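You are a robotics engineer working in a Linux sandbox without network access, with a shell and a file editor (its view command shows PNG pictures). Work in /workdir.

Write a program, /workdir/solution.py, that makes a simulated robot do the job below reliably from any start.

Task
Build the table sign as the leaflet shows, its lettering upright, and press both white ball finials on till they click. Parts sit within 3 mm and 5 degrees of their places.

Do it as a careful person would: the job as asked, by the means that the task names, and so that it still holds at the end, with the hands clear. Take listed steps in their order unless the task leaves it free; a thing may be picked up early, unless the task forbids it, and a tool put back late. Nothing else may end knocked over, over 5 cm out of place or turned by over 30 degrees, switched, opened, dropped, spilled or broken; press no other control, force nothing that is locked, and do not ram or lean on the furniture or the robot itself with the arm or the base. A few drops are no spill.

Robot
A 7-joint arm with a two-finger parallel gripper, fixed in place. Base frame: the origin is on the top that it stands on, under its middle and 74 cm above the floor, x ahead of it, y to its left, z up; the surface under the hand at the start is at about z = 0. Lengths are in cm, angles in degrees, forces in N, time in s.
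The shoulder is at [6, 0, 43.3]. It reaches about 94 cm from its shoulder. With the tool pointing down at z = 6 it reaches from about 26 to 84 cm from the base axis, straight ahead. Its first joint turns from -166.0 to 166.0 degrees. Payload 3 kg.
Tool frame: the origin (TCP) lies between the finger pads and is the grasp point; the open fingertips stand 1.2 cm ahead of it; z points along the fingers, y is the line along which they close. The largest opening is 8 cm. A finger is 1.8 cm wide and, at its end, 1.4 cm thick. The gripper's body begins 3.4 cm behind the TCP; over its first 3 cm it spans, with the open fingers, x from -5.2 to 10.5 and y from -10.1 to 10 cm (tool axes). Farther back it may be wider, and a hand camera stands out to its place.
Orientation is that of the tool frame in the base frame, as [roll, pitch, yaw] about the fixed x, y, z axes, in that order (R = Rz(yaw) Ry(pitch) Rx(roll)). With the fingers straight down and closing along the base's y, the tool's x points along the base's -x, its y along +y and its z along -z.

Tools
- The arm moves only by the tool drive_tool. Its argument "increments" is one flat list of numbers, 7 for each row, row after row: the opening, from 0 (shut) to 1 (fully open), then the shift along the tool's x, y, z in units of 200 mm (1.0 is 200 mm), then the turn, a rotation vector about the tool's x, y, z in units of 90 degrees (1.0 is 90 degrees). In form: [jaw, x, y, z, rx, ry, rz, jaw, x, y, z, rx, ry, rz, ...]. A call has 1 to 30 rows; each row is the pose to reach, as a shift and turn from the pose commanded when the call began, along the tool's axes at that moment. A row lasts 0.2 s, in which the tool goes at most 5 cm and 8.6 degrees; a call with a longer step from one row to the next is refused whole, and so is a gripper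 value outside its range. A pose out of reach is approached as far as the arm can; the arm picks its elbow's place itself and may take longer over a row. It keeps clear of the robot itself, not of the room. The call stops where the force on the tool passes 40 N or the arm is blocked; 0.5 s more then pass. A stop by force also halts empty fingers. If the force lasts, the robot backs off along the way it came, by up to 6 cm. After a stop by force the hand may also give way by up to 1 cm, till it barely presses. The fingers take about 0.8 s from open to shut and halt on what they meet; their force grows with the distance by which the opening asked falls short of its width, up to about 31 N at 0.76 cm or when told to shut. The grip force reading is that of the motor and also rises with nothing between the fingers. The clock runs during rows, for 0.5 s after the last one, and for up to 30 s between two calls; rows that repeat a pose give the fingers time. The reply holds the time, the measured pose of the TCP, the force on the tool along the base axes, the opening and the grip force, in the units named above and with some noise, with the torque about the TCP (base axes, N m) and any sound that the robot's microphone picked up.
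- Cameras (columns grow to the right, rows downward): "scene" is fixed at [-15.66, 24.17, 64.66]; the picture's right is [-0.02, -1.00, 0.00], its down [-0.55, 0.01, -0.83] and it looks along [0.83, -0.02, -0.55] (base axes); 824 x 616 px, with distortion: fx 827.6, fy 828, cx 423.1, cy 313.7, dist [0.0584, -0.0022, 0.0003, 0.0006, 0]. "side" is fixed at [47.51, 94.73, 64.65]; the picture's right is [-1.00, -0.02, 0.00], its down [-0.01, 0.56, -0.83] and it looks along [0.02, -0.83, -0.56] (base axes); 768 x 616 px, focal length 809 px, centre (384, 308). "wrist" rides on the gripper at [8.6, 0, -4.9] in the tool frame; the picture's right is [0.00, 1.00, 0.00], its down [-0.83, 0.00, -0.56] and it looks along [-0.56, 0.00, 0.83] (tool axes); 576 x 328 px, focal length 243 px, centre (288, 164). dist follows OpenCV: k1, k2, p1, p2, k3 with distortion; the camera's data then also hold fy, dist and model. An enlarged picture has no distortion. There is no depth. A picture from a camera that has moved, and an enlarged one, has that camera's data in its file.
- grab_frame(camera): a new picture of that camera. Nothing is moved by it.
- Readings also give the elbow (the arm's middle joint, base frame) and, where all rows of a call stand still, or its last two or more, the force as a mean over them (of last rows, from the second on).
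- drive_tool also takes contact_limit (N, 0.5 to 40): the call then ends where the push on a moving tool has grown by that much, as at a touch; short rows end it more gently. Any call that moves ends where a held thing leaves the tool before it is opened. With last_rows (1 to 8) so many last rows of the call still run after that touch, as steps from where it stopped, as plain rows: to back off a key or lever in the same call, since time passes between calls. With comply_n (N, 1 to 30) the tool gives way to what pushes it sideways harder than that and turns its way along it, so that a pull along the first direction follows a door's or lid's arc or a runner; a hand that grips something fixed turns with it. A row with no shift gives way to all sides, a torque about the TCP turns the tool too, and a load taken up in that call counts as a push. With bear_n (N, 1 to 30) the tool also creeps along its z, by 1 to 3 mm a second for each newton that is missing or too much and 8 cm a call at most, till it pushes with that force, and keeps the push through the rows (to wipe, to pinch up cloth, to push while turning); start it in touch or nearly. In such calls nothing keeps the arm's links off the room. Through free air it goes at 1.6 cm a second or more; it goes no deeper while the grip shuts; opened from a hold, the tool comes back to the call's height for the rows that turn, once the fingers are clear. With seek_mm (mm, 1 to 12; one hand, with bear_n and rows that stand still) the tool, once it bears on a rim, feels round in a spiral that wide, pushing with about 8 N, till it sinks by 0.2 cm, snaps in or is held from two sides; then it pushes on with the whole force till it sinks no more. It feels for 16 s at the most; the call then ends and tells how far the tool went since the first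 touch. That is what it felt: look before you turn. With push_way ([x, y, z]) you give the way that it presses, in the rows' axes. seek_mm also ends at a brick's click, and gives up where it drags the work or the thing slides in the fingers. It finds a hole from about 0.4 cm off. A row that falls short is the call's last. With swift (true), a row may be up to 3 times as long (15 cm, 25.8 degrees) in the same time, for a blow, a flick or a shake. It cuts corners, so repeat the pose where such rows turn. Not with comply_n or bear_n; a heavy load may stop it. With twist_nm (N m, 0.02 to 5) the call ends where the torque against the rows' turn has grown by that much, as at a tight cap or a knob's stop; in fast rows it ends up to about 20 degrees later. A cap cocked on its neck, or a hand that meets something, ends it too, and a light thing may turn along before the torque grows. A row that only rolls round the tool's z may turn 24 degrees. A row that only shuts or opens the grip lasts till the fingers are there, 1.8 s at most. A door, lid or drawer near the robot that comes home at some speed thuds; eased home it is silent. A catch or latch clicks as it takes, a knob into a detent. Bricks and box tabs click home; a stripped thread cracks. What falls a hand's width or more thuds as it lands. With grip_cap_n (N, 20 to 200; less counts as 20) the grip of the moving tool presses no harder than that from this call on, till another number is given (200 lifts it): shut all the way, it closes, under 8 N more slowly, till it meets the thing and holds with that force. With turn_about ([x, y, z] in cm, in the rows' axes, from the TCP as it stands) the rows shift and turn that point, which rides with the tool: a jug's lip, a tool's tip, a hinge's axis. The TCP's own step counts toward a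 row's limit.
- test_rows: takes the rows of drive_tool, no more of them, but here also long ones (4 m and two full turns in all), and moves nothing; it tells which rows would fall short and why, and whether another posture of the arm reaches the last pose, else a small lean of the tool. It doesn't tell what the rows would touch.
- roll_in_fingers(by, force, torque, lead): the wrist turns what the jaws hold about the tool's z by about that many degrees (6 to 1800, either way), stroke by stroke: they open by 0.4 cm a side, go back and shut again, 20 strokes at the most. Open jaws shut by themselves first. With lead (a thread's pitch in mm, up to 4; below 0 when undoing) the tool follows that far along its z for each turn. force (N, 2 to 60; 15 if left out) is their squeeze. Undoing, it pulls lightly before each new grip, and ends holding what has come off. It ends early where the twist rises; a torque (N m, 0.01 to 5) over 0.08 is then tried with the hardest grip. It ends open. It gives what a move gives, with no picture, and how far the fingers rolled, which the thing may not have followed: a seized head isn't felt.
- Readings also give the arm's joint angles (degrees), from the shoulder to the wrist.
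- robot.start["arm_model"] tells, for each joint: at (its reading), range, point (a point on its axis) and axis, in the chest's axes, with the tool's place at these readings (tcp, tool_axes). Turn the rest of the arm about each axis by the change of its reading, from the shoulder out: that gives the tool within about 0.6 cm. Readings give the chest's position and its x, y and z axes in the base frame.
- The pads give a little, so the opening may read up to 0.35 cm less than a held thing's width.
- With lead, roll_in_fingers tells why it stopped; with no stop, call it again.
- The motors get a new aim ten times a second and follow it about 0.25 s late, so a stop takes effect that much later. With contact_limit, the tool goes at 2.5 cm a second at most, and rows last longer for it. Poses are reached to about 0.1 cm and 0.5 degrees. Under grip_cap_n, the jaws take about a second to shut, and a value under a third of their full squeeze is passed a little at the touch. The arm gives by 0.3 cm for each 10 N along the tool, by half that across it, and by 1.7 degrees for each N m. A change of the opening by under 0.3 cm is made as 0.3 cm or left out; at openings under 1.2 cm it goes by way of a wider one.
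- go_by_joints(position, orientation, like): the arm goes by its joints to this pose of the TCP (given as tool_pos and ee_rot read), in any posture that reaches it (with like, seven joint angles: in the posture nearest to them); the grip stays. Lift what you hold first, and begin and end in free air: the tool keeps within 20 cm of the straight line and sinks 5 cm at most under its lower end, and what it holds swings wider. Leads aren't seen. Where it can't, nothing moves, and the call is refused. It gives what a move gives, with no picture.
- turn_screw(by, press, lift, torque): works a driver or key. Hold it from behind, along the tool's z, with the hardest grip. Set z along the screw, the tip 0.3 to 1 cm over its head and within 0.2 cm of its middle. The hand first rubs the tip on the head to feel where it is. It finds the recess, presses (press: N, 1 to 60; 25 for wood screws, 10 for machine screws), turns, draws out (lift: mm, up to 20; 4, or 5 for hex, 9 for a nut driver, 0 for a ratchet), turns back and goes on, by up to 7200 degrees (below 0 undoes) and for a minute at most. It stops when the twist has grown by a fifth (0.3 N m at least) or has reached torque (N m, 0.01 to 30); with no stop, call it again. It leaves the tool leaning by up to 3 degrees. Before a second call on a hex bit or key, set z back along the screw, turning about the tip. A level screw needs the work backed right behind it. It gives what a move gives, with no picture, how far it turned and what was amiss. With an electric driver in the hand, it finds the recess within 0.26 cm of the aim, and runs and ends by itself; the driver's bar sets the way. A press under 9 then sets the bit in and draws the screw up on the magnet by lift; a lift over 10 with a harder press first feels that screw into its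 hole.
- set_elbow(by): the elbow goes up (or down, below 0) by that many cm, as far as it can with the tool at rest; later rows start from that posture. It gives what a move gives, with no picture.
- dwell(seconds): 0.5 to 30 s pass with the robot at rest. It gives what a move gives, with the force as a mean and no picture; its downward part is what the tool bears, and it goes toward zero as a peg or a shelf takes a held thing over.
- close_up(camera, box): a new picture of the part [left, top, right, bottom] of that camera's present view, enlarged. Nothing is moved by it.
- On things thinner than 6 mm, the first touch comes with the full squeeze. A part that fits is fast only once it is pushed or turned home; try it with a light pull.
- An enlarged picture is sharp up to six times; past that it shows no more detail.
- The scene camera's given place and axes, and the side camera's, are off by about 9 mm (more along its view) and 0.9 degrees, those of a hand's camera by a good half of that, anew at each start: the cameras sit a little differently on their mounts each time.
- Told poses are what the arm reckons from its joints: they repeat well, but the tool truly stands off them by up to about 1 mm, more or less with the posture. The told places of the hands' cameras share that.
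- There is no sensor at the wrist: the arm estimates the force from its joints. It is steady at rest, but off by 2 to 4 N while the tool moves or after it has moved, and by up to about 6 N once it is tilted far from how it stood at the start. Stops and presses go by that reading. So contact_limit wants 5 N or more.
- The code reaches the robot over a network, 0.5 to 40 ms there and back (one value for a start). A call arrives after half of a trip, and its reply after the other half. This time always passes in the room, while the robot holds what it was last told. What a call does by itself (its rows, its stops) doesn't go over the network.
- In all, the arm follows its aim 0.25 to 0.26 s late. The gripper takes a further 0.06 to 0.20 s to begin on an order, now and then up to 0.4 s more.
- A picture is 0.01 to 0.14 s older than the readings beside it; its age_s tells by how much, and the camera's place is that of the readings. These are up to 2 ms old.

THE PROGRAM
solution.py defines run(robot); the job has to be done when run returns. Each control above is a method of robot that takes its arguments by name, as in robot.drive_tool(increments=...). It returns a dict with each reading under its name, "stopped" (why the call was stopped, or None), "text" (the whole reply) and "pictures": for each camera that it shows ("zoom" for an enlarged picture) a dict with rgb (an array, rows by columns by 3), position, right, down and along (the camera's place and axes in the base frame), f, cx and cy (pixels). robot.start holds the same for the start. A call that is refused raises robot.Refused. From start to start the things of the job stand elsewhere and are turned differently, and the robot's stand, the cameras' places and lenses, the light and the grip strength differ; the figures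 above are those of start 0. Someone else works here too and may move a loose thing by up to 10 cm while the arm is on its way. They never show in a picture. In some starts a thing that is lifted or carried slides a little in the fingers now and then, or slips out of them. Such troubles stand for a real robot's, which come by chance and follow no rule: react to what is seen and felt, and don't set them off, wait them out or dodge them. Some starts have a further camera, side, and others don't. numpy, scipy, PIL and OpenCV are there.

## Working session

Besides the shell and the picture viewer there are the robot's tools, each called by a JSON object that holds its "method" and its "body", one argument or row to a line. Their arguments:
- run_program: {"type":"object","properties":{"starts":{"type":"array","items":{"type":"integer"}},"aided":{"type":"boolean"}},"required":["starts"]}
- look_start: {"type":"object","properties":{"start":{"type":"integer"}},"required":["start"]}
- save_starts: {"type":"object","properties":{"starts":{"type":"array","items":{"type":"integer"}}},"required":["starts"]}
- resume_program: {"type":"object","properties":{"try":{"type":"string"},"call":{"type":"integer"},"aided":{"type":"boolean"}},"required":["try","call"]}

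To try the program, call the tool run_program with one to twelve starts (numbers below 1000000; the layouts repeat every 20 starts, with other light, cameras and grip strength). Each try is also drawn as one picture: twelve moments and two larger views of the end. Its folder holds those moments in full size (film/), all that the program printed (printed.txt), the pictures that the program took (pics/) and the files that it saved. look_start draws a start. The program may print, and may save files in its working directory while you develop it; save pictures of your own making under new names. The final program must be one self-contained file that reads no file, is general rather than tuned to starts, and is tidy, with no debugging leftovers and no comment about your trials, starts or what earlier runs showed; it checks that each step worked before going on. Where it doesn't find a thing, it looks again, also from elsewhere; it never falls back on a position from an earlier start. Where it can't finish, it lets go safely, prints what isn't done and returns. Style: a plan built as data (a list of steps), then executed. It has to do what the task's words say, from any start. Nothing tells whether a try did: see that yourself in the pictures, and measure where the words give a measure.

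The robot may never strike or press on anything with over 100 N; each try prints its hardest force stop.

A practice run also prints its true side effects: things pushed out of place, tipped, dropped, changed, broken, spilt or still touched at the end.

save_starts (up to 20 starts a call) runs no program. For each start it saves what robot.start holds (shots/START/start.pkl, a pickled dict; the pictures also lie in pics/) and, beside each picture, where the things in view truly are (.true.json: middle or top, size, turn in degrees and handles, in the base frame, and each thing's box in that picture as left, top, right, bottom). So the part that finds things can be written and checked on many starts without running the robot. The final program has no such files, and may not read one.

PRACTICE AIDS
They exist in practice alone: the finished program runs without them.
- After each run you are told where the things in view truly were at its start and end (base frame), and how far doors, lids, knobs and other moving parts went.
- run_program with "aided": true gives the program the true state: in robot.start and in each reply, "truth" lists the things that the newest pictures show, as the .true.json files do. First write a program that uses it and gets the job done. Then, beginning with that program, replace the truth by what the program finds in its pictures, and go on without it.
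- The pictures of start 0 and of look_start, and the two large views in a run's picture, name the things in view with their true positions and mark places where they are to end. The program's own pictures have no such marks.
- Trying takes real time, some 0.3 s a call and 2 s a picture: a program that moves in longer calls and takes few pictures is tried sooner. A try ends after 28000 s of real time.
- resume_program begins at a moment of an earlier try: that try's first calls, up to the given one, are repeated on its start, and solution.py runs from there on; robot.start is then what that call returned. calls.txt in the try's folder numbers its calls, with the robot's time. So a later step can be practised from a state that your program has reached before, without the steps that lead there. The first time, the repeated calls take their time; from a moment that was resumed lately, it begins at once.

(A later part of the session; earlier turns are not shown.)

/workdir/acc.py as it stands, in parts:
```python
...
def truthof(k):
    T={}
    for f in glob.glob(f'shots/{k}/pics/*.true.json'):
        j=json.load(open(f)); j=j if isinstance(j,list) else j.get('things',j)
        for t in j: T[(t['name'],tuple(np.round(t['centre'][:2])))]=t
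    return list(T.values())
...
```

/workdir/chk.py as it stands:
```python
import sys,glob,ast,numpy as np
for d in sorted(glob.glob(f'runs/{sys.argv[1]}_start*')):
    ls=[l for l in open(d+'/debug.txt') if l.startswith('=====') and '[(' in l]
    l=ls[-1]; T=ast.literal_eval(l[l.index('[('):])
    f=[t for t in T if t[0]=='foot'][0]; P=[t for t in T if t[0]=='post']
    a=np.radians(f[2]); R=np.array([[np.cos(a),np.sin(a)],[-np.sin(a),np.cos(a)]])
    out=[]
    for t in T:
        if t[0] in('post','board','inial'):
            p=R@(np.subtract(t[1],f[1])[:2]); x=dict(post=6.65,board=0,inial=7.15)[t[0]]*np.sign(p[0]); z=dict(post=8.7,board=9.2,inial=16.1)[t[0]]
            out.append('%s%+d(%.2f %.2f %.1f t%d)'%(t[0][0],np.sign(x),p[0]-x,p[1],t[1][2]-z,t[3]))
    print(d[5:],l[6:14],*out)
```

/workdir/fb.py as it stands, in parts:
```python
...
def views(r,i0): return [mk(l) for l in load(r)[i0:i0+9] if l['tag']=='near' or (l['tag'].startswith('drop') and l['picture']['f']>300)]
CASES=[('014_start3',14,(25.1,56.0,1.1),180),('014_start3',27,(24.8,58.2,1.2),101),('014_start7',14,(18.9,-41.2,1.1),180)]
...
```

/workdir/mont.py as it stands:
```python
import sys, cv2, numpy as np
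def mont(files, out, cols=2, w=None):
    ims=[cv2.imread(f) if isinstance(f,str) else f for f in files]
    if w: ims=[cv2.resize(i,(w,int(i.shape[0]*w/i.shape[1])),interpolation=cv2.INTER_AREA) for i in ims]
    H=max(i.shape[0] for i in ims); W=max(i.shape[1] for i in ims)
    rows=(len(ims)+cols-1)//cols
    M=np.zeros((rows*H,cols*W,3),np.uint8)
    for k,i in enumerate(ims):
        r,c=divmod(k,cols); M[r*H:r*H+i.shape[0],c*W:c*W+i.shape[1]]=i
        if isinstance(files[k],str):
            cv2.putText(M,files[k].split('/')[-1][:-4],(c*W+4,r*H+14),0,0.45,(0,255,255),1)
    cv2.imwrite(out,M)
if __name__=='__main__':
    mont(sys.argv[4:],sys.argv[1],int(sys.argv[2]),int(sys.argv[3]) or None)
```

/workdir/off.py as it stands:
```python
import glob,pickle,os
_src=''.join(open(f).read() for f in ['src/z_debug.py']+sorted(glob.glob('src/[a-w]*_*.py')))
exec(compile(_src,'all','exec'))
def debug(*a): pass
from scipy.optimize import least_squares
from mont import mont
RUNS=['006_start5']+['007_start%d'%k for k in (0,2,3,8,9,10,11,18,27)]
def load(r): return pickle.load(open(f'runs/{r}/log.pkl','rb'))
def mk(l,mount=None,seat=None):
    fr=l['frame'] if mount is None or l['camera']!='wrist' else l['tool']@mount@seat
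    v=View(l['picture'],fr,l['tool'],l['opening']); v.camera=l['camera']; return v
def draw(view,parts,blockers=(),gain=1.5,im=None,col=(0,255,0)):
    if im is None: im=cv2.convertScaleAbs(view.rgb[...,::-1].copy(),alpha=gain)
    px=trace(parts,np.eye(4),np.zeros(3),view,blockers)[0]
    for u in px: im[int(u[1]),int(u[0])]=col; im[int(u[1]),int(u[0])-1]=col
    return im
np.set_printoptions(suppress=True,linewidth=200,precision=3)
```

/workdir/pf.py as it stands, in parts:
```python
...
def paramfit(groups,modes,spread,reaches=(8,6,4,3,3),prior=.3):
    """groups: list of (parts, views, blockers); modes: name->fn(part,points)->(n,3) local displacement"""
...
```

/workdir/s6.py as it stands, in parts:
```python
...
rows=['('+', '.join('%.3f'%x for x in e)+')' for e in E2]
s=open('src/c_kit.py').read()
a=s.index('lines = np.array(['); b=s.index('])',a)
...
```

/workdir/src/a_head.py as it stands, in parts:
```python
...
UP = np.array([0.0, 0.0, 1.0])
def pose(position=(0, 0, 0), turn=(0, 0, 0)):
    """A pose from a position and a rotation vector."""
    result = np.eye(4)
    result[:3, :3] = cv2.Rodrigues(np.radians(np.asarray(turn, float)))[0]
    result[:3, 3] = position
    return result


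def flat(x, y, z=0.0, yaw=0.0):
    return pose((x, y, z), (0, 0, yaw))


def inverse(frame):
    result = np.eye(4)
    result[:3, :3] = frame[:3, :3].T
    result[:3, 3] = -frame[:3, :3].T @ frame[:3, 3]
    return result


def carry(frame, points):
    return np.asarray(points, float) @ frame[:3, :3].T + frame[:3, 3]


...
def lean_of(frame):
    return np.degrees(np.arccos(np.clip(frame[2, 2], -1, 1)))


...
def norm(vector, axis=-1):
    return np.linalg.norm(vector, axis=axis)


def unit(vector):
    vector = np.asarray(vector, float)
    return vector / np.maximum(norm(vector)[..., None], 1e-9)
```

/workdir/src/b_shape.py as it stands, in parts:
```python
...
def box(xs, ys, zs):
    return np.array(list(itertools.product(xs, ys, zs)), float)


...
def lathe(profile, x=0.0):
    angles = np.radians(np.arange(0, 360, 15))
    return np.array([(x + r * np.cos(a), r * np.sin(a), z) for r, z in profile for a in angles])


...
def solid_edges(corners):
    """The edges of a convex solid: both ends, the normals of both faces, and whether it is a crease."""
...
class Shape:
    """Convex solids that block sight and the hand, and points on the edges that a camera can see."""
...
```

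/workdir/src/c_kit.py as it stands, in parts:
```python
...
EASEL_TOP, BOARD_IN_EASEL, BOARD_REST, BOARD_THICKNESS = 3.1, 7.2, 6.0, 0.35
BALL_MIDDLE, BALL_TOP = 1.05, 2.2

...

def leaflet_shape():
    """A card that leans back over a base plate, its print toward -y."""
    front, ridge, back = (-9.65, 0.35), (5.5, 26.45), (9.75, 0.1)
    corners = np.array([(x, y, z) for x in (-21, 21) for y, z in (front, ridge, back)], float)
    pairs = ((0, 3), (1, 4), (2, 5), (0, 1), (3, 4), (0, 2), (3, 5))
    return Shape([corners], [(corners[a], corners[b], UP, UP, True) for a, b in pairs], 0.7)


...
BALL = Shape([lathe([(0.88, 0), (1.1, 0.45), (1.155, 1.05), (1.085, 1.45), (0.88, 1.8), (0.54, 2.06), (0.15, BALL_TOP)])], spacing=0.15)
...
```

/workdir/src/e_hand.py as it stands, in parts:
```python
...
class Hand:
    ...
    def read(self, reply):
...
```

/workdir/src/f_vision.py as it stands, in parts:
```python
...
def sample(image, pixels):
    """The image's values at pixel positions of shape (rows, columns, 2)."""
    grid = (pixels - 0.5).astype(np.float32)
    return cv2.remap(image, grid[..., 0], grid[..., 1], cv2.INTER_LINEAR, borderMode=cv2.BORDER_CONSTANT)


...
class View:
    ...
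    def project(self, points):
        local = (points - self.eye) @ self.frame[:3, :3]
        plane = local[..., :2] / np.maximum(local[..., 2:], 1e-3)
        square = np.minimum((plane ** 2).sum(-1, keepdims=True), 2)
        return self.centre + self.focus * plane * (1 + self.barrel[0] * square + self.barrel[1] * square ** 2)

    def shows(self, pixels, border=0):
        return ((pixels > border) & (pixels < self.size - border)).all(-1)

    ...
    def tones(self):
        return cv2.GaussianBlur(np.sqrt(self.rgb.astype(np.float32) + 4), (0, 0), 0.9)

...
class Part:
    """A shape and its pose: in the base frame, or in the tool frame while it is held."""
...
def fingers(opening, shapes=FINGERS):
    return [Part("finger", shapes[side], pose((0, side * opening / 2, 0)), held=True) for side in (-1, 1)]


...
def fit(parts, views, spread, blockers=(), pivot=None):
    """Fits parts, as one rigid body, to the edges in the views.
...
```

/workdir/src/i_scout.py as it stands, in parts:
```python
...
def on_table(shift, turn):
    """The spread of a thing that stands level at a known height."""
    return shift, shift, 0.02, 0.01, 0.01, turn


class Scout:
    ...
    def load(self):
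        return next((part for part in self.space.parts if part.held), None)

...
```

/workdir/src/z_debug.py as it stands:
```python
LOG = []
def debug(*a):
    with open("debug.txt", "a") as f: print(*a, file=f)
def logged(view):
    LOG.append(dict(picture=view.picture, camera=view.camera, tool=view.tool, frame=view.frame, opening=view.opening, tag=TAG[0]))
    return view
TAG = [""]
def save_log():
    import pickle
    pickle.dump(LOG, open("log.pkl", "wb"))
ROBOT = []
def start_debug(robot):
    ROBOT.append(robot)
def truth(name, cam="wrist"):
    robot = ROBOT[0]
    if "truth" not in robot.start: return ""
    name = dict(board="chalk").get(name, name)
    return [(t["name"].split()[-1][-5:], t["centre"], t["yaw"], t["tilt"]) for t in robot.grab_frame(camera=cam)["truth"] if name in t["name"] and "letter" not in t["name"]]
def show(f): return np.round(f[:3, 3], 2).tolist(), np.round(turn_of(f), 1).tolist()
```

View /workdir/tmp/m.png

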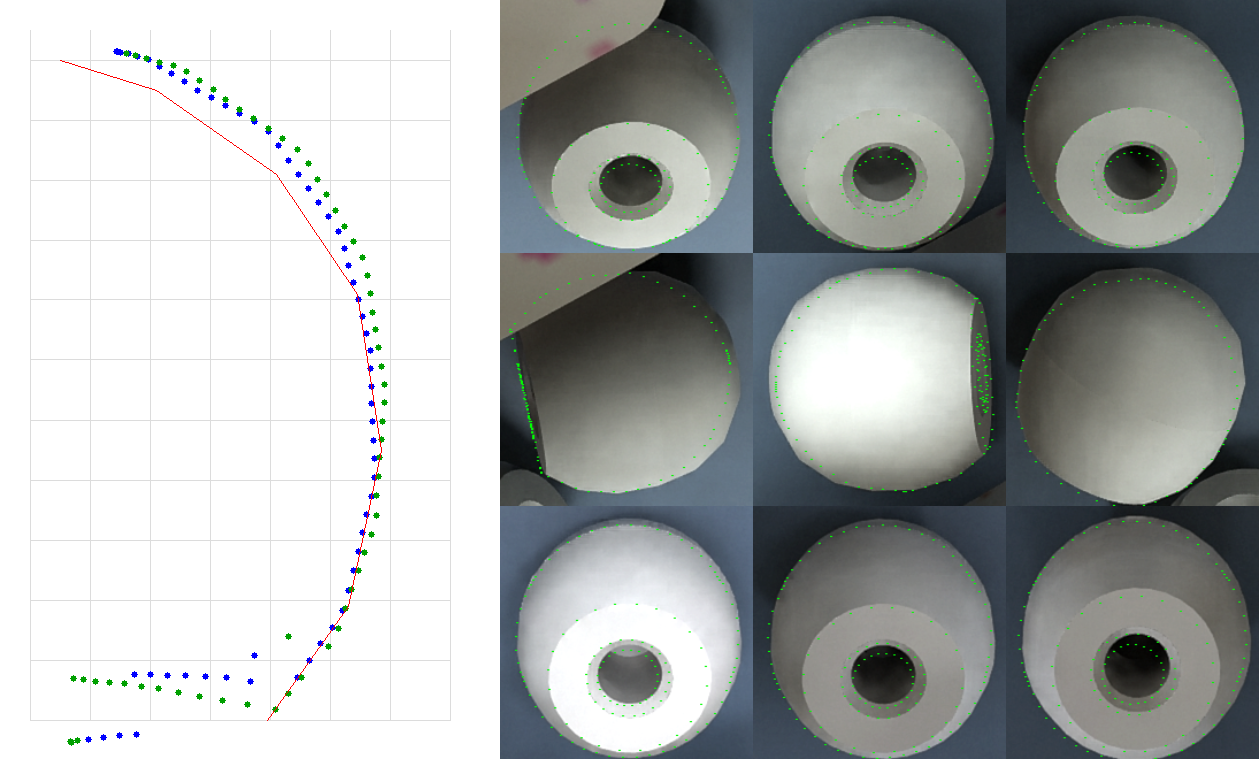

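```bash
cd /workdir && cat > fb4.py <<'E'
exec(open('/workdir/fb.py').read().split("if __name__=='__main__':\n  S=")[0])
def ring(r,z):
    c=lathe([(r,z)]); return [(a,b,-UP,-UP,True) for a,b in zip(c,np.roll(c,-1,0))]
ZS=np.array([0,0.4,1.1,1.55,1.9,2.13,2.2])
def bshape(R,holes):
    prof=list(zip(R,ZS))
    edges=[(a,b,one,two,a[2]==b[2]==0) for a,b,one,two,_ in solid_edges(lathe(prof))]
    edges+=ring(holes[0],0)+ring(holes[1],holes[2])
    return Shape([lathe([(R[0],0.12)]+prof[1:])],edges,0.15)
R=np.array([0.79,1.06,1.16,1.08,0.84,0.46,0.15]); H=np.array([0.41,0.3,0.11])
poses=pickle.load(open('tmp/ballposes.pkl','rb')); VS=[views(r,i0)[3:] for r,i0,c,t in CASES]
# upright cases
for r,i0,c in [('014_start12',14,(31.1,35.1)),('014_start7',27,(30.0,-49.6)),('014_start14',17,(-2.4,54.9))]:
    poses.append(flat(*c)); VS.append(views(r,i0)[3:])
for it in range(3):
    S=bshape(R,H); groups=[]
    for k,(fr,vs) in enumerate(zip(poses,VS)):
        p=Part('finial',S,fr); ch,q=fit([p],vs,(0.15,0.15,0.1,3,3,3) if k<3 else (0.15,0.15,0.02,.01,.01,.01),pivot=carry(fr,(0,0,1.1))); p.frame=poses[k]=ch@fr
        print('  q %.2f'%q,round(lean_of(p.frame),1),carry(p.frame,(0,0,1.1)),len(vs)); groups.append(([p],vs,[]))
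    rad=lambda P:unit(P*(1,1,0)); body=lambda P:(norm(P[:,:2])>0.6)|(P[:,2]>0.5)
    modes={f'r{i}':(lambda p,P,i=i:(np.interp(P[:,2],ZS,np.eye(7)[i])*body(P))[:,None]*rad(P)) for i in range(7)}
    modes['h0']=lambda p,P:(~body(P)&(P[:,2]<0.03))[:,None]*rad(P)
    modes['h1']=lambda p,P:(~body(P)&(P[:,2]>0.03))[:,None]*rad(P)
    modes['hz']=lambda p,P:(~body(P)&(P[:,2]>0.03))[:,None]*(UP+0*P)
    x=paramfit(groups,modes,(0.1,0.1,0.05,1,1,1),prior=.05)
    R=R+x[:7]; H=H+x[7:10]; H[2]=min(H[2],0.12)
print(R,H)
ims=[]
for fr,vs in zip(poses,VS):
  for v in vs[:3]:
    u=v.project(carry(fr,[(0,0,1.1)]))[0].astype(int); d=draw(v,[Part('f',S,fr)]); ims.append(cv2.resize(d[max(u[1]-110,0):u[1]+110,u[0]-110:u[0]+110],(220,220)))
mont(ims,'tmp/m.png',6)
E
python3 fb4.py | tail -32
```

```text
  h0 -0.000 +- 0.001
  h1 0.000 +- 0.001
  hz 0.000 +- 0.003
[[-0.     0.    -0.    -0.015 -0.041 -0.19 ]
 [ 0.003 -0.001 -0.002  0.    -0.141 -0.169]
 [ 0.     0.001  0.     0.117 -0.074 -0.436]
 [-0.002 -0.003 -0.002  0.003 -0.021  0.006]
 [ 0.008 -0.011 -0.01  -0.383 -0.178  0.753]
 [-0.002  0.016 -0.004  0.836  0.107 -0.679]] res 0.7993774813443189
  q 0.85 179.8 [25.079 55.986  0.993] 3
  q 0.78 101.1 [24.774 58.185  1.068] 3
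  q 0.74 179.5 [ 18.883 -41.188   0.97 ] 3
  q 0.13 0.0 [31.006 34.984  1.1  ] 1
  q 0.78 0.0 [ 29.954 -49.539   1.026] 3
  q 0.87 0.0 [-2.455 54.959  1.046] 3
  r0 0.000 +- 0.001
  r1 -0.000 +- 0.001
  r2 -0.000 +- 0.001
  r3 0.000 +- 0.002
  r4 0.000 +- 0.003
  r5 -0.001 +- 0.009
  r6 0.000 +- 0.050
  h0 0.000 +- 0.001
  h1 0.000 +- 0.001
  hz 0.000 +- 0.003
[[-0.    -0.     0.001  0.025  0.012 -0.137]
 [ 0.001  0.    -0.001 -0.005 -0.057 -0.031]
 [ 0.001  0.001  0.002  0.118 -0.025 -0.4  ]
 [-0.    -0.002 -0.002  0.    -0.02   0.01 ]
 [ 0.005 -0.012 -0.003 -0.587 -0.234  0.476]
 [ 0.003  0.014 -0.002  0.742 -0.142 -1.012]] res 0.8063430835156022
[0.809 1.089 1.183 1.091 0.873 0.562 0.155] [0.429 0.319 0.091]
```

View /workdir/tmp/m.png

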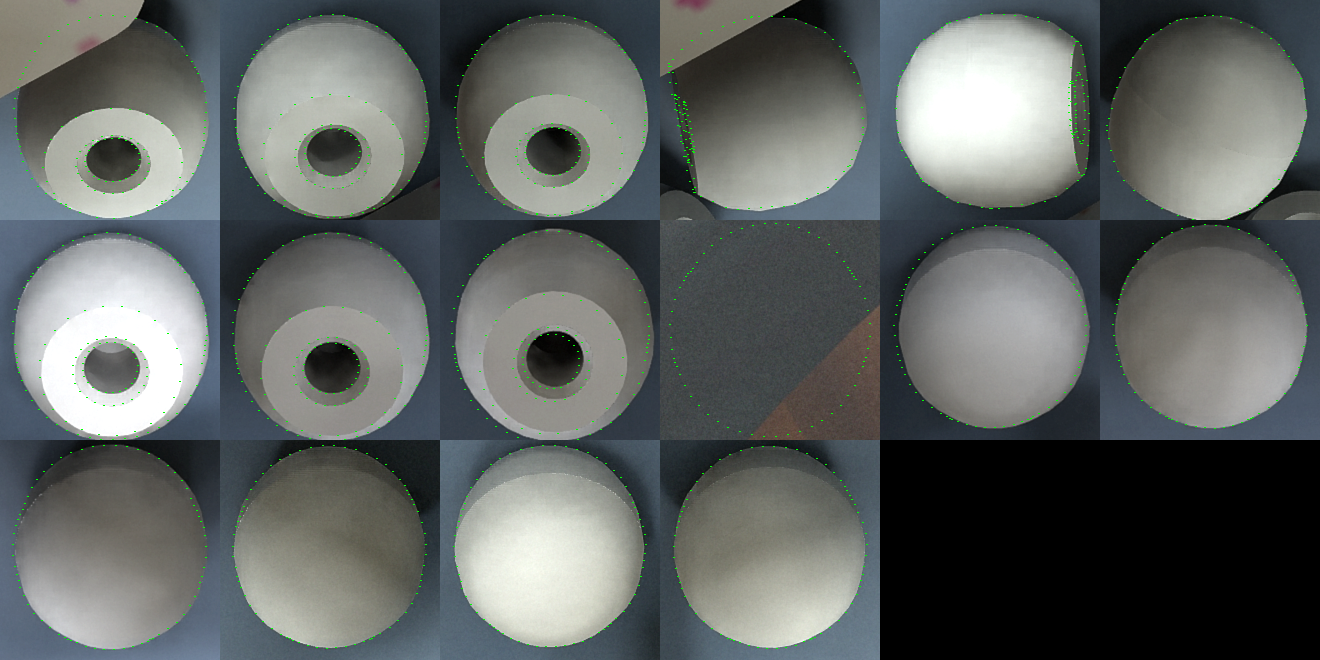

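```bash
cd /workdir && grep -h -B4 -A3 "snap" runs/013_start11/debug.txt | cut -c1-190 | head -24; cat runs/01[23]_start*/debug.txt | grep -o "\['[^]]*'\]" | sed 's/[0-9.]\+/N/g' | sort | uniq -c | sort -rn | head -20; python3 chk.py 013 | cut -c1-220; cat > t1.py <<'E'
exec(open('/workdir/acc.py').read().split("if __name__")[0])
print([ (t['tilt'],t['centre'][2]) for k in range(20) for t in truthof(k) if 'chalk' in t['name']][:40])
print(sorted({t['name'] for k in range(20) for t in truthof(k)}))
E
python3 t1.py
```

```text
   t 284.3 p [5.2, 64.36, 17.66] F [3.6, -1.8, 2.7] w 2.21 q [82, 41, 11, 96, -14, 54, -14] 
lower to 1.25 free True left [-0.02  0.02  1.29] [-0.2 -0.  -0.2]
   t 285.9 p [5.23, 64.39, 16.66] F [2.3, -1.3, 2.3] w 2.21 q [82, 42, 11, 96, -15, 53, -14] ["stopped in row 5: the force on the tool changed by as much as was asked; the commanded pose now
lower to -0.8 free False left [0.01 0.05 0.29] [-0.2 -0.  -0.2]
   t 289.6 p [5.24, 64.6, 16.18] F [3.0, -2.7, 21.0] w 2.19 q [82, 43, 11, 96, -15, 52, -14] ['heard: snap']
lower to -1.2140251143880558 free True left [ 0.01  0.27 -0.19] [ 0.1 -0.6 -0.3]
   t 291.6 p [5.23, 64.61, 16.19] F [2.3, -2.2, 0.9] w 4.19 q [82, 43, 11, 96, -15, 52, -14] 
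   t 293.1 p [5.25, 64.22, 21.15] F [2.6, -2.0, 1.9] w 4.19 q [81, 38, 12, 97, -14, 57, -15] 
--
   t 342.3 p [-0.88, 77.37, 17.61] F [1.1, -1.4, 2.8] w 2.17 q [106, 57, -16, 73, 24, 44, -34] 
lower to 1.25 free True left [-0.02 -0.01  1.15] [-0.1 -0.3 -0. ]
   t 344.3 p [-0.87, 77.5, 16.72] F [-0.5, -2.3, 3.2] w 2.17 q [105, 58, -15, 72, 24, 43, -34] ["stopped in row 7: the force on the tool changed by as much as was asked; the commanded pose n
lower to -0.8 free False left [-0.01  0.13  0.26] [-0.5 -0.1  0. ]
   t 348.0 p [-0.86, 77.52, 16.36] F [0.0, -1.6, 20.7] w 2.17 q [105, 58, -15, 72, 23, 42, -34] ['heard: snap']
lower to -1.2404568592141683 free True left [ 0.01  0.16 -0.1 ] [-0.7  0.4  0.1]
   t 350.2 p [-0.89, 77.51, 16.37] F [0.6, -1.7, 3.1] w 4.17 q [105, 58, -15, 73, 23, 42, -34] 
   t 351.5 p [-0.87, 77.32, 21.17] F [-1.3, -1.8, 2.6] w 4.17 q [106, 53, -16, 74, 21, 46, -32] 
    408 ['post']
    233 ['finial']
     88 ['leaflet']
     88 ['board']
     67 ['foot']
     49 ['foot', 'post']
     44 ['foot', 'post', 'post']
     43 ['foot', 'post', 'post', 'board', 'finial']
     42 ['foot', 'post', 'post', 'board']
     39 ['heard: snap']
     29 ['rack', 'post', 'post']
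     26 ['easel', 'board']
      2 ['foot', 'board', 'post', 'post']
      2 ['foot', 'board', 'post', 'post', 'finial']
      1 ['stopped in row N: the held thing left the tool; the commanded pose is now the measured one']
      1 ['heard: thud', 'stopped in row N: the held thing left the tool; the commanded pose is now the measured one']
013_start10 take the p-1(0.05 0.03 0.0 t0) p+1(0.05 -0.03 0.0 t0) b+0(-0.10 0.00 0.0 t0) i+1(0.05 -0.05 0.0 t0) i-1(0.05 0.05 0.0 t0)
013_start11 take the p-1(0.03 -0.00 0.0 t0) p+1(0.10 0.05 0.0 t0) b+0(0.13 0.05 0.0 t0) i-1(0.04 -0.10 0.0 t0) i+1(0.05 0.06 0.0 t0)
013_start12 take the p-1(-0.07 -0.09 0.0 t0) p+1(-0.02 -0.02 0.0 t0) b+0(-0.10 -0.01 0.0 t0) i+1(-0.02 0.02 0.0 t0) i-1(-0.07 -0.13 0.0 t0)
013_start14 find the p-1(-6.68 -30.48 -0.7 t0) p-1(-12.69 -28.29 -0.7 t0) b+0(-12.65 7.05 -2.0 t0) i-1(-2.40 -34.73 -15.0 t0) i+1(0.35 -13.90 -15.0 t0)
013_start16 take the p-1(0.00 0.10 0.0 t0) p+1(0.04 -0.00 0.0 t0) b+0(0.00 0.00 0.0 t0) i-1(-0.04 0.10 0.0 t0) i+1(-0.02 0.03 0.0 t0)
013_start17 take the p-1(-0.07 0.03 0.0 t0) p+1(-0.03 -0.04 0.0 t0) b+0(0.10 0.01 0.0 t0) i-1(-0.07 -0.00 0.0 t0) i+1(-0.03 -0.00 0.0 t0)
013_start18 take the p-1(-0.02 -0.03 0.0 t0) p+1(0.02 0.03 0.0 t0) b+0(0.00 0.00 0.0 t0) i-1(-0.03 0.04 0.0 t0) i+1(0.06 0.06 0.0 t0)
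013_start23 take the p+1(0.06 -0.05 0.0 t0) p-1(0.04 -0.05 0.0 t0) b+0(0.00 0.00 0.0 t0) i+1(0.06 0.02 0.0 t0) i-1(0.04 -0.03 0.0 t0)
013_start25 take the p+1(-0.07 0.04 0.0 t0) p-1(-0.07 -0.06 0.0 t0) b+0(-0.08 0.06 0.0 t0) i+1(-0.07 0.05 0.0 t0) i-1(-0.07 -0.07 0.0 t0)
013_start33 take the p-1(-0.03 -0.04 0.0 t0) p+1(0.04 -0.05 0.0 t0) b+0(0.11 -0.08 0.0 t0) i+1(0.03 0.02 0.0 t0) i-1(-0.03 -0.02 0.0 t0)
013_start35 take the p+1(-0.03 0.08 0.0 t0) p-1(-0.08 0.01 0.0 t0) b+0(-0.20 -0.02 0.0 t0) i+1(-0.02 0.02 0.0 t0) i-1(-0.17 -0.04 0.0 t0)
013_start55 take the p-1(-0.07 -0.09 0.0 t0) p+1(-0.03 0.08 0.0 t0) b+0(-0.10 -0.01 0.0 t0) i+1(-0.02 0.02 0.0 t0) i-1(-0.07 -0.03 0.0 t0)
[(0, 7.2), (0, 7.2), (0, 7.2), (0, 7.2), (0, 7.2), (0, 7.2), (0, 7.2), (0, 7.2), (0, 7.2), (0, 7.2), (0, 7.2), (0, 7.2), (0, 7.2), (0, 7.2), (0, 7.2), (0, 7.2), (0, 7.2), (0, 7.2), (0, 7.2), (0, 7.2)]
['grooved post', 'leaflet', 'pink letter block', 'purple letter block', 'red letter block', 'terrazzo sign foot', 'treats chalkboard', 'white ball finial', 'yellow letter block']
```

```bash
cd /workdir && cat > t2.py <<'E'
exec(open('/workdir/acc.py').read().split("if __name__")[0])
for r in sorted(glob.glob('runs/01[23]_start*')):
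    k=int(r.split('start')[1])%20; T=truthof(k); get=lambda n:[t for t in T if n in t['name']]
    if not os.path.exists(r+'/log.pkl'): continue
    L=[l for l in load(r[5:]) if l['tag']=='wide' or l['picture']['f']<300][:3]
    out=[]
    for l in L[-1:]:
        v=mk(l); tint=2*np.log(v.tones[...,0]/v.tones[...,2])
        def at(P):
            px=v.project(np.array(P)); px=px[v.shows(px,2)]
            return sample(tint,px[None])[0] if len(px) else np.zeros(1)
        post=at([(*p['centre'][:2],z) for p in get('post') for z in np.arange(3,14,.5)])
        f=get('foot')[0]; foot=at(carry(flat(*f['centre'][:2],3.2,f['yaw']),box(np.arange(-9,9.),(-3,-2,2,3),(0,))))
        tab=at(box(np.arange(-20,20,2.)+f['centre'][0],np.arange(-20,20,2.)+f['centre'][1],(0,)))
        print(r[5:].ljust(13),'post',np.percentile(post,(10,50,90)).round(2),'foot',np.percentile(foot,(10,50,90)).round(2),'table',np.percentile(tab,(10,30,50)).round(2))
E
python3 t2.py
```

```text
012_start0    post [-0.16 -0.06  0.72] foot [-0.04 -0.03 -0.03] table [-0.43 -0.4  -0.39]
012_start1    post [0.7  0.84 0.93] foot [0.1  0.11 0.12] table [-0.25 -0.22 -0.2 ]
012_start13   post [0.75 0.78 0.86] foot [0.04 0.05 0.06] table [-0.33 -0.3  -0.28]
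012_start15   post [0.76 0.85 0.95] foot [0.08 0.08 0.09] table [-0.29 -0.27 -0.26]
012_start2    post [1.03 1.07 1.16] foot [0.26 0.27 0.28] table [-0.1  -0.07 -0.06]
012_start4    post [0.79 0.82 0.92] foot [0.06 0.06 0.08] table [-0.3  -0.28 -0.27]
012_start5    post [-0.15  0.23  0.66] foot [-0.06 -0.05 -0.04] table [-0.45 -0.43 -0.41]
012_start6    post [0.76 0.8  0.9 ] foot [0.03 0.04 0.06] table [-0.35 -0.31 -0.3 ]
012_start7    post [0.75 0.79 0.87] foot [0.03 0.04 0.04] table [-0.38 -0.35 -0.32]
012_start8    post [0.79 0.83 0.94] foot [0.06 0.07 0.08] table [-0.26 -0.24 -0.22]
012_start9    post [0.75 0.81 0.9 ] foot [0.05 0.05 0.06] table [-0.32 -0.3  -0.28]
013_start10   post [0.12 0.88 0.98] foot [0.1  0.11 0.12] table [-0.25 -0.23 -0.22]
013_start11   post [0.79 0.84 0.92] foot [0.02 0.08 0.1 ] table [-0.28 -0.26 -0.24]
013_start12   post [0.76 0.8  0.89] foot [0.04 0.05 0.06] table [-0.33 -0.31 -0.3 ]
013_start16   post [0.65 0.7  0.8 ] foot [-0.06 -0.05 -0.04] table [-0.45 -0.42 -0.4 ]
013_start17   post [0.84 0.87 0.93] foot [0.07 0.07 0.09] table [-0.32 -0.3  -0.28]
013_start18   post [0.15 0.95 1.06] foot [0.15 0.16 0.18] table [-0.17 -0.15 -0.13]
013_start23   post [0.79 0.83 0.93] foot [0.09 0.1  0.11] table [-0.27 -0.24  0.01]
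013_start25   post [0.62 0.67 0.73] foot [-0.02 -0.01 -0.01] table [-0.4  -0.37 -0.36]
013_start33   post [-0.03  0.81  0.9 ] foot [0.07 0.08 0.09] table [-0.3  -0.27 -0.25]
013_start35   post [0.81 0.86 0.97] foot [0.08 0.09 0.1 ] table [-0.29 -0.27 -0.25]
013_start55   post [0.73 0.78 0.88] foot [0.02 0.02 0.03] table [-0.35 -0.32 -0.31]
```

```bash
cd /workdir && python3 - <<'E'
import re
p='src/c_kit.py'; s=open(p).read()
s=s.replace('''def leaflet_shape():''','''def ball_shape():
    """Upright, the origin in the mouth of its hole. The solid ends above the hole's bevel, which it must not hide."""
    profile = [(0.81, 0), (1.09, 0.4), (1.18, BALL_MIDDLE), (1.09, 1.55), (0.87, 1.9), (0.56, 2.13), (0.15, BALL_TOP)]
    edges = [(a, b, one, two, a[2] == b[2] == 0) for a, b, one, two, _ in solid_edges(lathe(profile))]
    for ring in (lathe([(0.43, 0)]), lathe([(0.32, 0.09)])):
        edges += [(a, b, -UP, -UP, True) for a, b in zip(ring, np.roll(ring, -1, 0))]
    return Shape([lathe([(0.81, 0.09), *profile[1:]])], edges, 0.15)


def leaflet_shape():''')
s=re.sub(r'BALL = Shape\(.*\n','BALL = ball_shape()\n',s)
s=s.replace('BALL_MIDDLE, BALL_TOP = 1.05, 2.2','BALL_MIDDLE, BALL_TOP = 1.1, 2.2')
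open(p,'w').write(s)
E
cat > t3.py <<'E'
exec(open('/workdir/off.py').read())
import re,ast
OLD=Shape([lathe([(0.88, 0), (1.1, 0.45), (1.155, 1.05), (1.085, 1.45), (0.88, 1.8), (0.54, 2.06), (0.15, BALL_TOP)])], spacing=0.15)
for r in sorted(glob.glob('runs/013_start*'))[:8]:
    if not os.path.exists(r+'/log.pkl'): continue
    L=load(r[5:])
    for line in open(r+'/debug.txt'):
        m=re.match(r"fit \['finial'\] (held)? q (\S+) .*-> (\(.*\)) L(\d+)",line)
        if not m: continue
        l=L[int(m[4])-1]; v=mk(l); fr=pose(*ast.literal_eval(m[3])); out=[]
        if fr[2,3]>10 and not m[1]: continue
        for S in (OLD,BALL):
            p=Part('f',S,inverse(v.tool)@fr if m[1] else fr,held=bool(m[1]))
            ch,q=fit([p],[v],(0.2, 0.03, 0.2, 0.2, 1, 0.01) if m[1] else on_table(0.25,0.01),fingers(v.opening),(0,0,.4) if m[1] else None)
            out.append('q %.2f %s'%(q,(ch@p.frame-p.frame)[:3,3].round(2)))
        print(r[9:],m[1] or l['tag'],out)
E
python3 t3.py
```

```text
start10 wide ['q 0.92 [-0.  0.  0.]', 'q 0.96 [-0.05 -0.   -0.  ]']
start10 finial ['q 0.85 [-0.   -0.03  0.02]', 'q 0.92 [ 0.   -0.09 -0.02]']
start10 held ['q 0.72 [-0.32 -0.01  0.23]', 'q 0.83 [ 0.18 -0.04 -0.2 ]']
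start10 held ['q 0.73 [ 0.02 -0.05 -0.02]', 'q 0.91 [-0.05 -0.05  0.1 ]']
start10 wide ['q 0.81 [-0.   -0.01  0.  ]', 'q 0.87 [-0.   -0.05 -0.  ]']
start10 finial ['q 0.64 [-0.01 -0.    0.01]', 'q 0.93 [-0.04 -0.04 -0.01]']
start10 held ['q 0.82 [-0.02 -0.04 -0.02]', 'q 0.91 [-0.05 -0.04  0.08]']
start10 held ['q 0.87 [ 0.03 -0.07 -0.01]', 'q 0.95 [ 0.   -0.07  0.09]']
start11 wide ['q 0.87 [0. 0. 0.]', 'q 0.86 [-0.05 -0.01 -0.  ]']
start11 finial ['q 0.89 [-0.01 -0.01  0.01]', 'q 0.78 [-0.05 -0.03 -0.01]']
start11 held ['q 0.89 [-0.01  0.03  0.04]', 'q 0.94 [-0.08  0.03  0.16]']
start11 held ['q 0.90 [-0.05  0.04  0.02]', 'q 0.87 [-0.1   0.04  0.13]']
start11 wide ['q 0.91 [-0.  0.  0.]', 'q 0.83 [ 0.   -0.02 -0.  ]']
start11 finial ['q 0.85 [-0.    0.02  0.01]', 'q 0.92 [-0.    0.07 -0.02]']
start11 held ['q 0.89 [-0.03 -0.01 -0.02]', 'q 0.92 [-0.1  -0.01  0.1 ]']
start11 held ['q 0.83 [-0.06  0.04  0.02]', 'q 0.92 [-0.11  0.05  0.13]']
start12 wide ['q 0.92 [0. 0. 0.]', 'q 0.93 [-0.05  0.01 -0.  ]']
start12 finial ['q 0.77 [0.02 0.01 0.02]', 'q 0.86 [ 0.09  0.04 -0.01]']
start12 held ['q 0.79 [ 0.06  0.02 -0.06]', 'q 0.97 [-0.04  0.03  0.06]']
start12 held ['q 0.69 [-0.18  0.03  0.15]', 'q 0.69 [-0.01  0.04  0.07]']
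start12 wide ['q 0.88 [-0.  0.  0.]', 'q 0.91 [-0.04 -0.06 -0.  ]']
start12 finial ['q 0.68 [ 0.01 -0.01  0.01]', 'q 0.94 [ 0.07 -0.06 -0.  ]']
start12 held ['q 0.82 [0.   0.03 0.01]', 'q 0.84 [-0.02  0.03  0.09]']
start12 held ['q 0.86 [-0.02  0.01 -0.03]', 'q 0.93 [-0.09  0.    0.08]']
start16 wide ['q 0.82 [-0. -0.  0.]', 'q 0.85 [ 0.01 -0.03 -0.  ]']
start16 finial ['q 0.69 [ 0.01 -0.    0.01]', 'q 0.91 [ 0.05 -0.02 -0.01]']
start16 held ['q 0.85 [-0.01 -0.04 -0.06]', 'q 0.93 [-0.04 -0.04  0.04]']
start16 held ['q 0.83 [ 0.01 -0.02 -0.02]', 'q 0.89 [-0.02 -0.02  0.08]']
start16 wide ['q 0.76 [ 0. -0.  0.]', 'q 0.78 [ 0.02 -0.07 -0.  ]']
start16 finial ['q 0.15 [-0.  0.  0.]', 'q 0.15 [ 0.11  0.14 -0.  ]']
start16 wide ['q 0.99 [ 0. -0.  0.]', 'q 0.97 [ 0. -0. -0.]']
start16 finial ['q 0.79 [0.01 0.02 0.02]', 'q 0.94 [ 0.04  0.07 -0.01]']
start16 held ['q 0.90 [-0.02 -0.03 -0.05]', 'q 0.95 [-0.07 -0.03  0.06]']
start16 held ['q 0.86 [-0.05 -0.   -0.01]', 'q 0.90 [-0.11 -0.    0.1 ]']
start17 wide ['q 0.93 [-0.  0.  0.]', 'q 0.84 [-0.02 -0.01 -0.  ]']
start17 finial ['q 0.74 [ 0.   -0.01  0.01]', 'q 0.85 [ 0.04 -0.04 -0.01]']
start17 held ['q 0.88 [-0.02 -0.1  -0.04]', 'q 0.96 [-0.06 -0.1   0.05]']
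start17 held ['q 0.87 [-0.04 -0.03 -0.  ]', 'q 0.87 [-0.08 -0.03  0.1 ]']
start17 wide ['q 0.84 [ 0. -0.  0.]', 'q 0.77 [-0.01 -0.04 -0.  ]']
start17 finial ['q 0.79 [0.01 0.   0.02]', 'q 0.92 [ 0.06  0.01 -0.01]']
start17 held ['q 0.78 [-0.01 -0.06 -0.05]', 'q 0.83 [-0.03 -0.07  0.05]']
start17 held ['q 0.91 [-0.07 -0.03 -0.  ]', 'q 0.97 [-0.11 -0.04  0.1 ]']
start18 wide ['q 0.86 [ 0. -0.  0.]', 'q 0.81 [-0.02 -0.02 -0.  ]']
start18 finial ['q 0.16 [-0.11 -0.08  0.  ]', 'q 0.20 [-0.15 -0.26  0.  ]']
start18 wide ['q 0.94 [0. 0. 0.]', 'q 0.82 [ 0.01  0.   -0.  ]']
start18 finial ['q 0.85 [-0.    0.    0.01]', 'q 0.84 [-0.06  0.   -0.01]']
start18 held ['q 0.88 [ 0.04 -0.03  0.01]', 'q 0.93 [ 0.01 -0.03  0.11]']
start18 held ['q 0.90 [ 0.   -0.01  0.02]', 'q 0.92 [-0.03 -0.01  0.11]']
start18 wide ['q 0.95 [0. 0. 0.]', 'q 0.88 [-0.01 -0.02 -0.  ]']
start18 finial ['q 0.74 [-0.   -0.01  0.01]', 'q 0.85 [ 0.01 -0.05 -0.01]']
start18 held ['q 0.87 [0.01 0.02 0.  ]', 'q 0.93 [-0.03  0.02  0.1 ]']
start18 held ['q 0.88 [ 0.02 -0.02 -0.03]', 'q 0.88 [-0.02 -0.02  0.07]']
start23 wide ['q 0.91 [ 0. -0.  0.]', 'q 0.86 [ 0.   -0.03 -0.  ]']
start23 finial ['q 0.79 [ 0.   -0.01  0.01]', 'q 0.84 [-0.   -0.05 -0.01]']
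start23 held ['q 0.88 [ 0.05 -0.02  0.02]', 'q 0.93 [ 0.02 -0.02  0.11]']
start23 held ['q 0.87 [ 0.   -0.04  0.  ]', 'q 0.91 [-0.03 -0.04  0.1 ]']
start23 wide ['q 0.87 [-0. -0.  0.]', 'q 0.87 [ 0.01 -0.02 -0.  ]']
start23 finial ['q 0.87 [0.   0.01 0.01]', 'q 0.90 [ 0.    0.07 -0.02]']
start23 held ['q 0.84 [-0.02  0.03  0.01]', 'q 0.93 [-0.07  0.03  0.11]']
start23 held ['q 0.88 [-0.06 -0.01  0.  ]', 'q 0.87 [-0.1  -0.02  0.1 ]']
```

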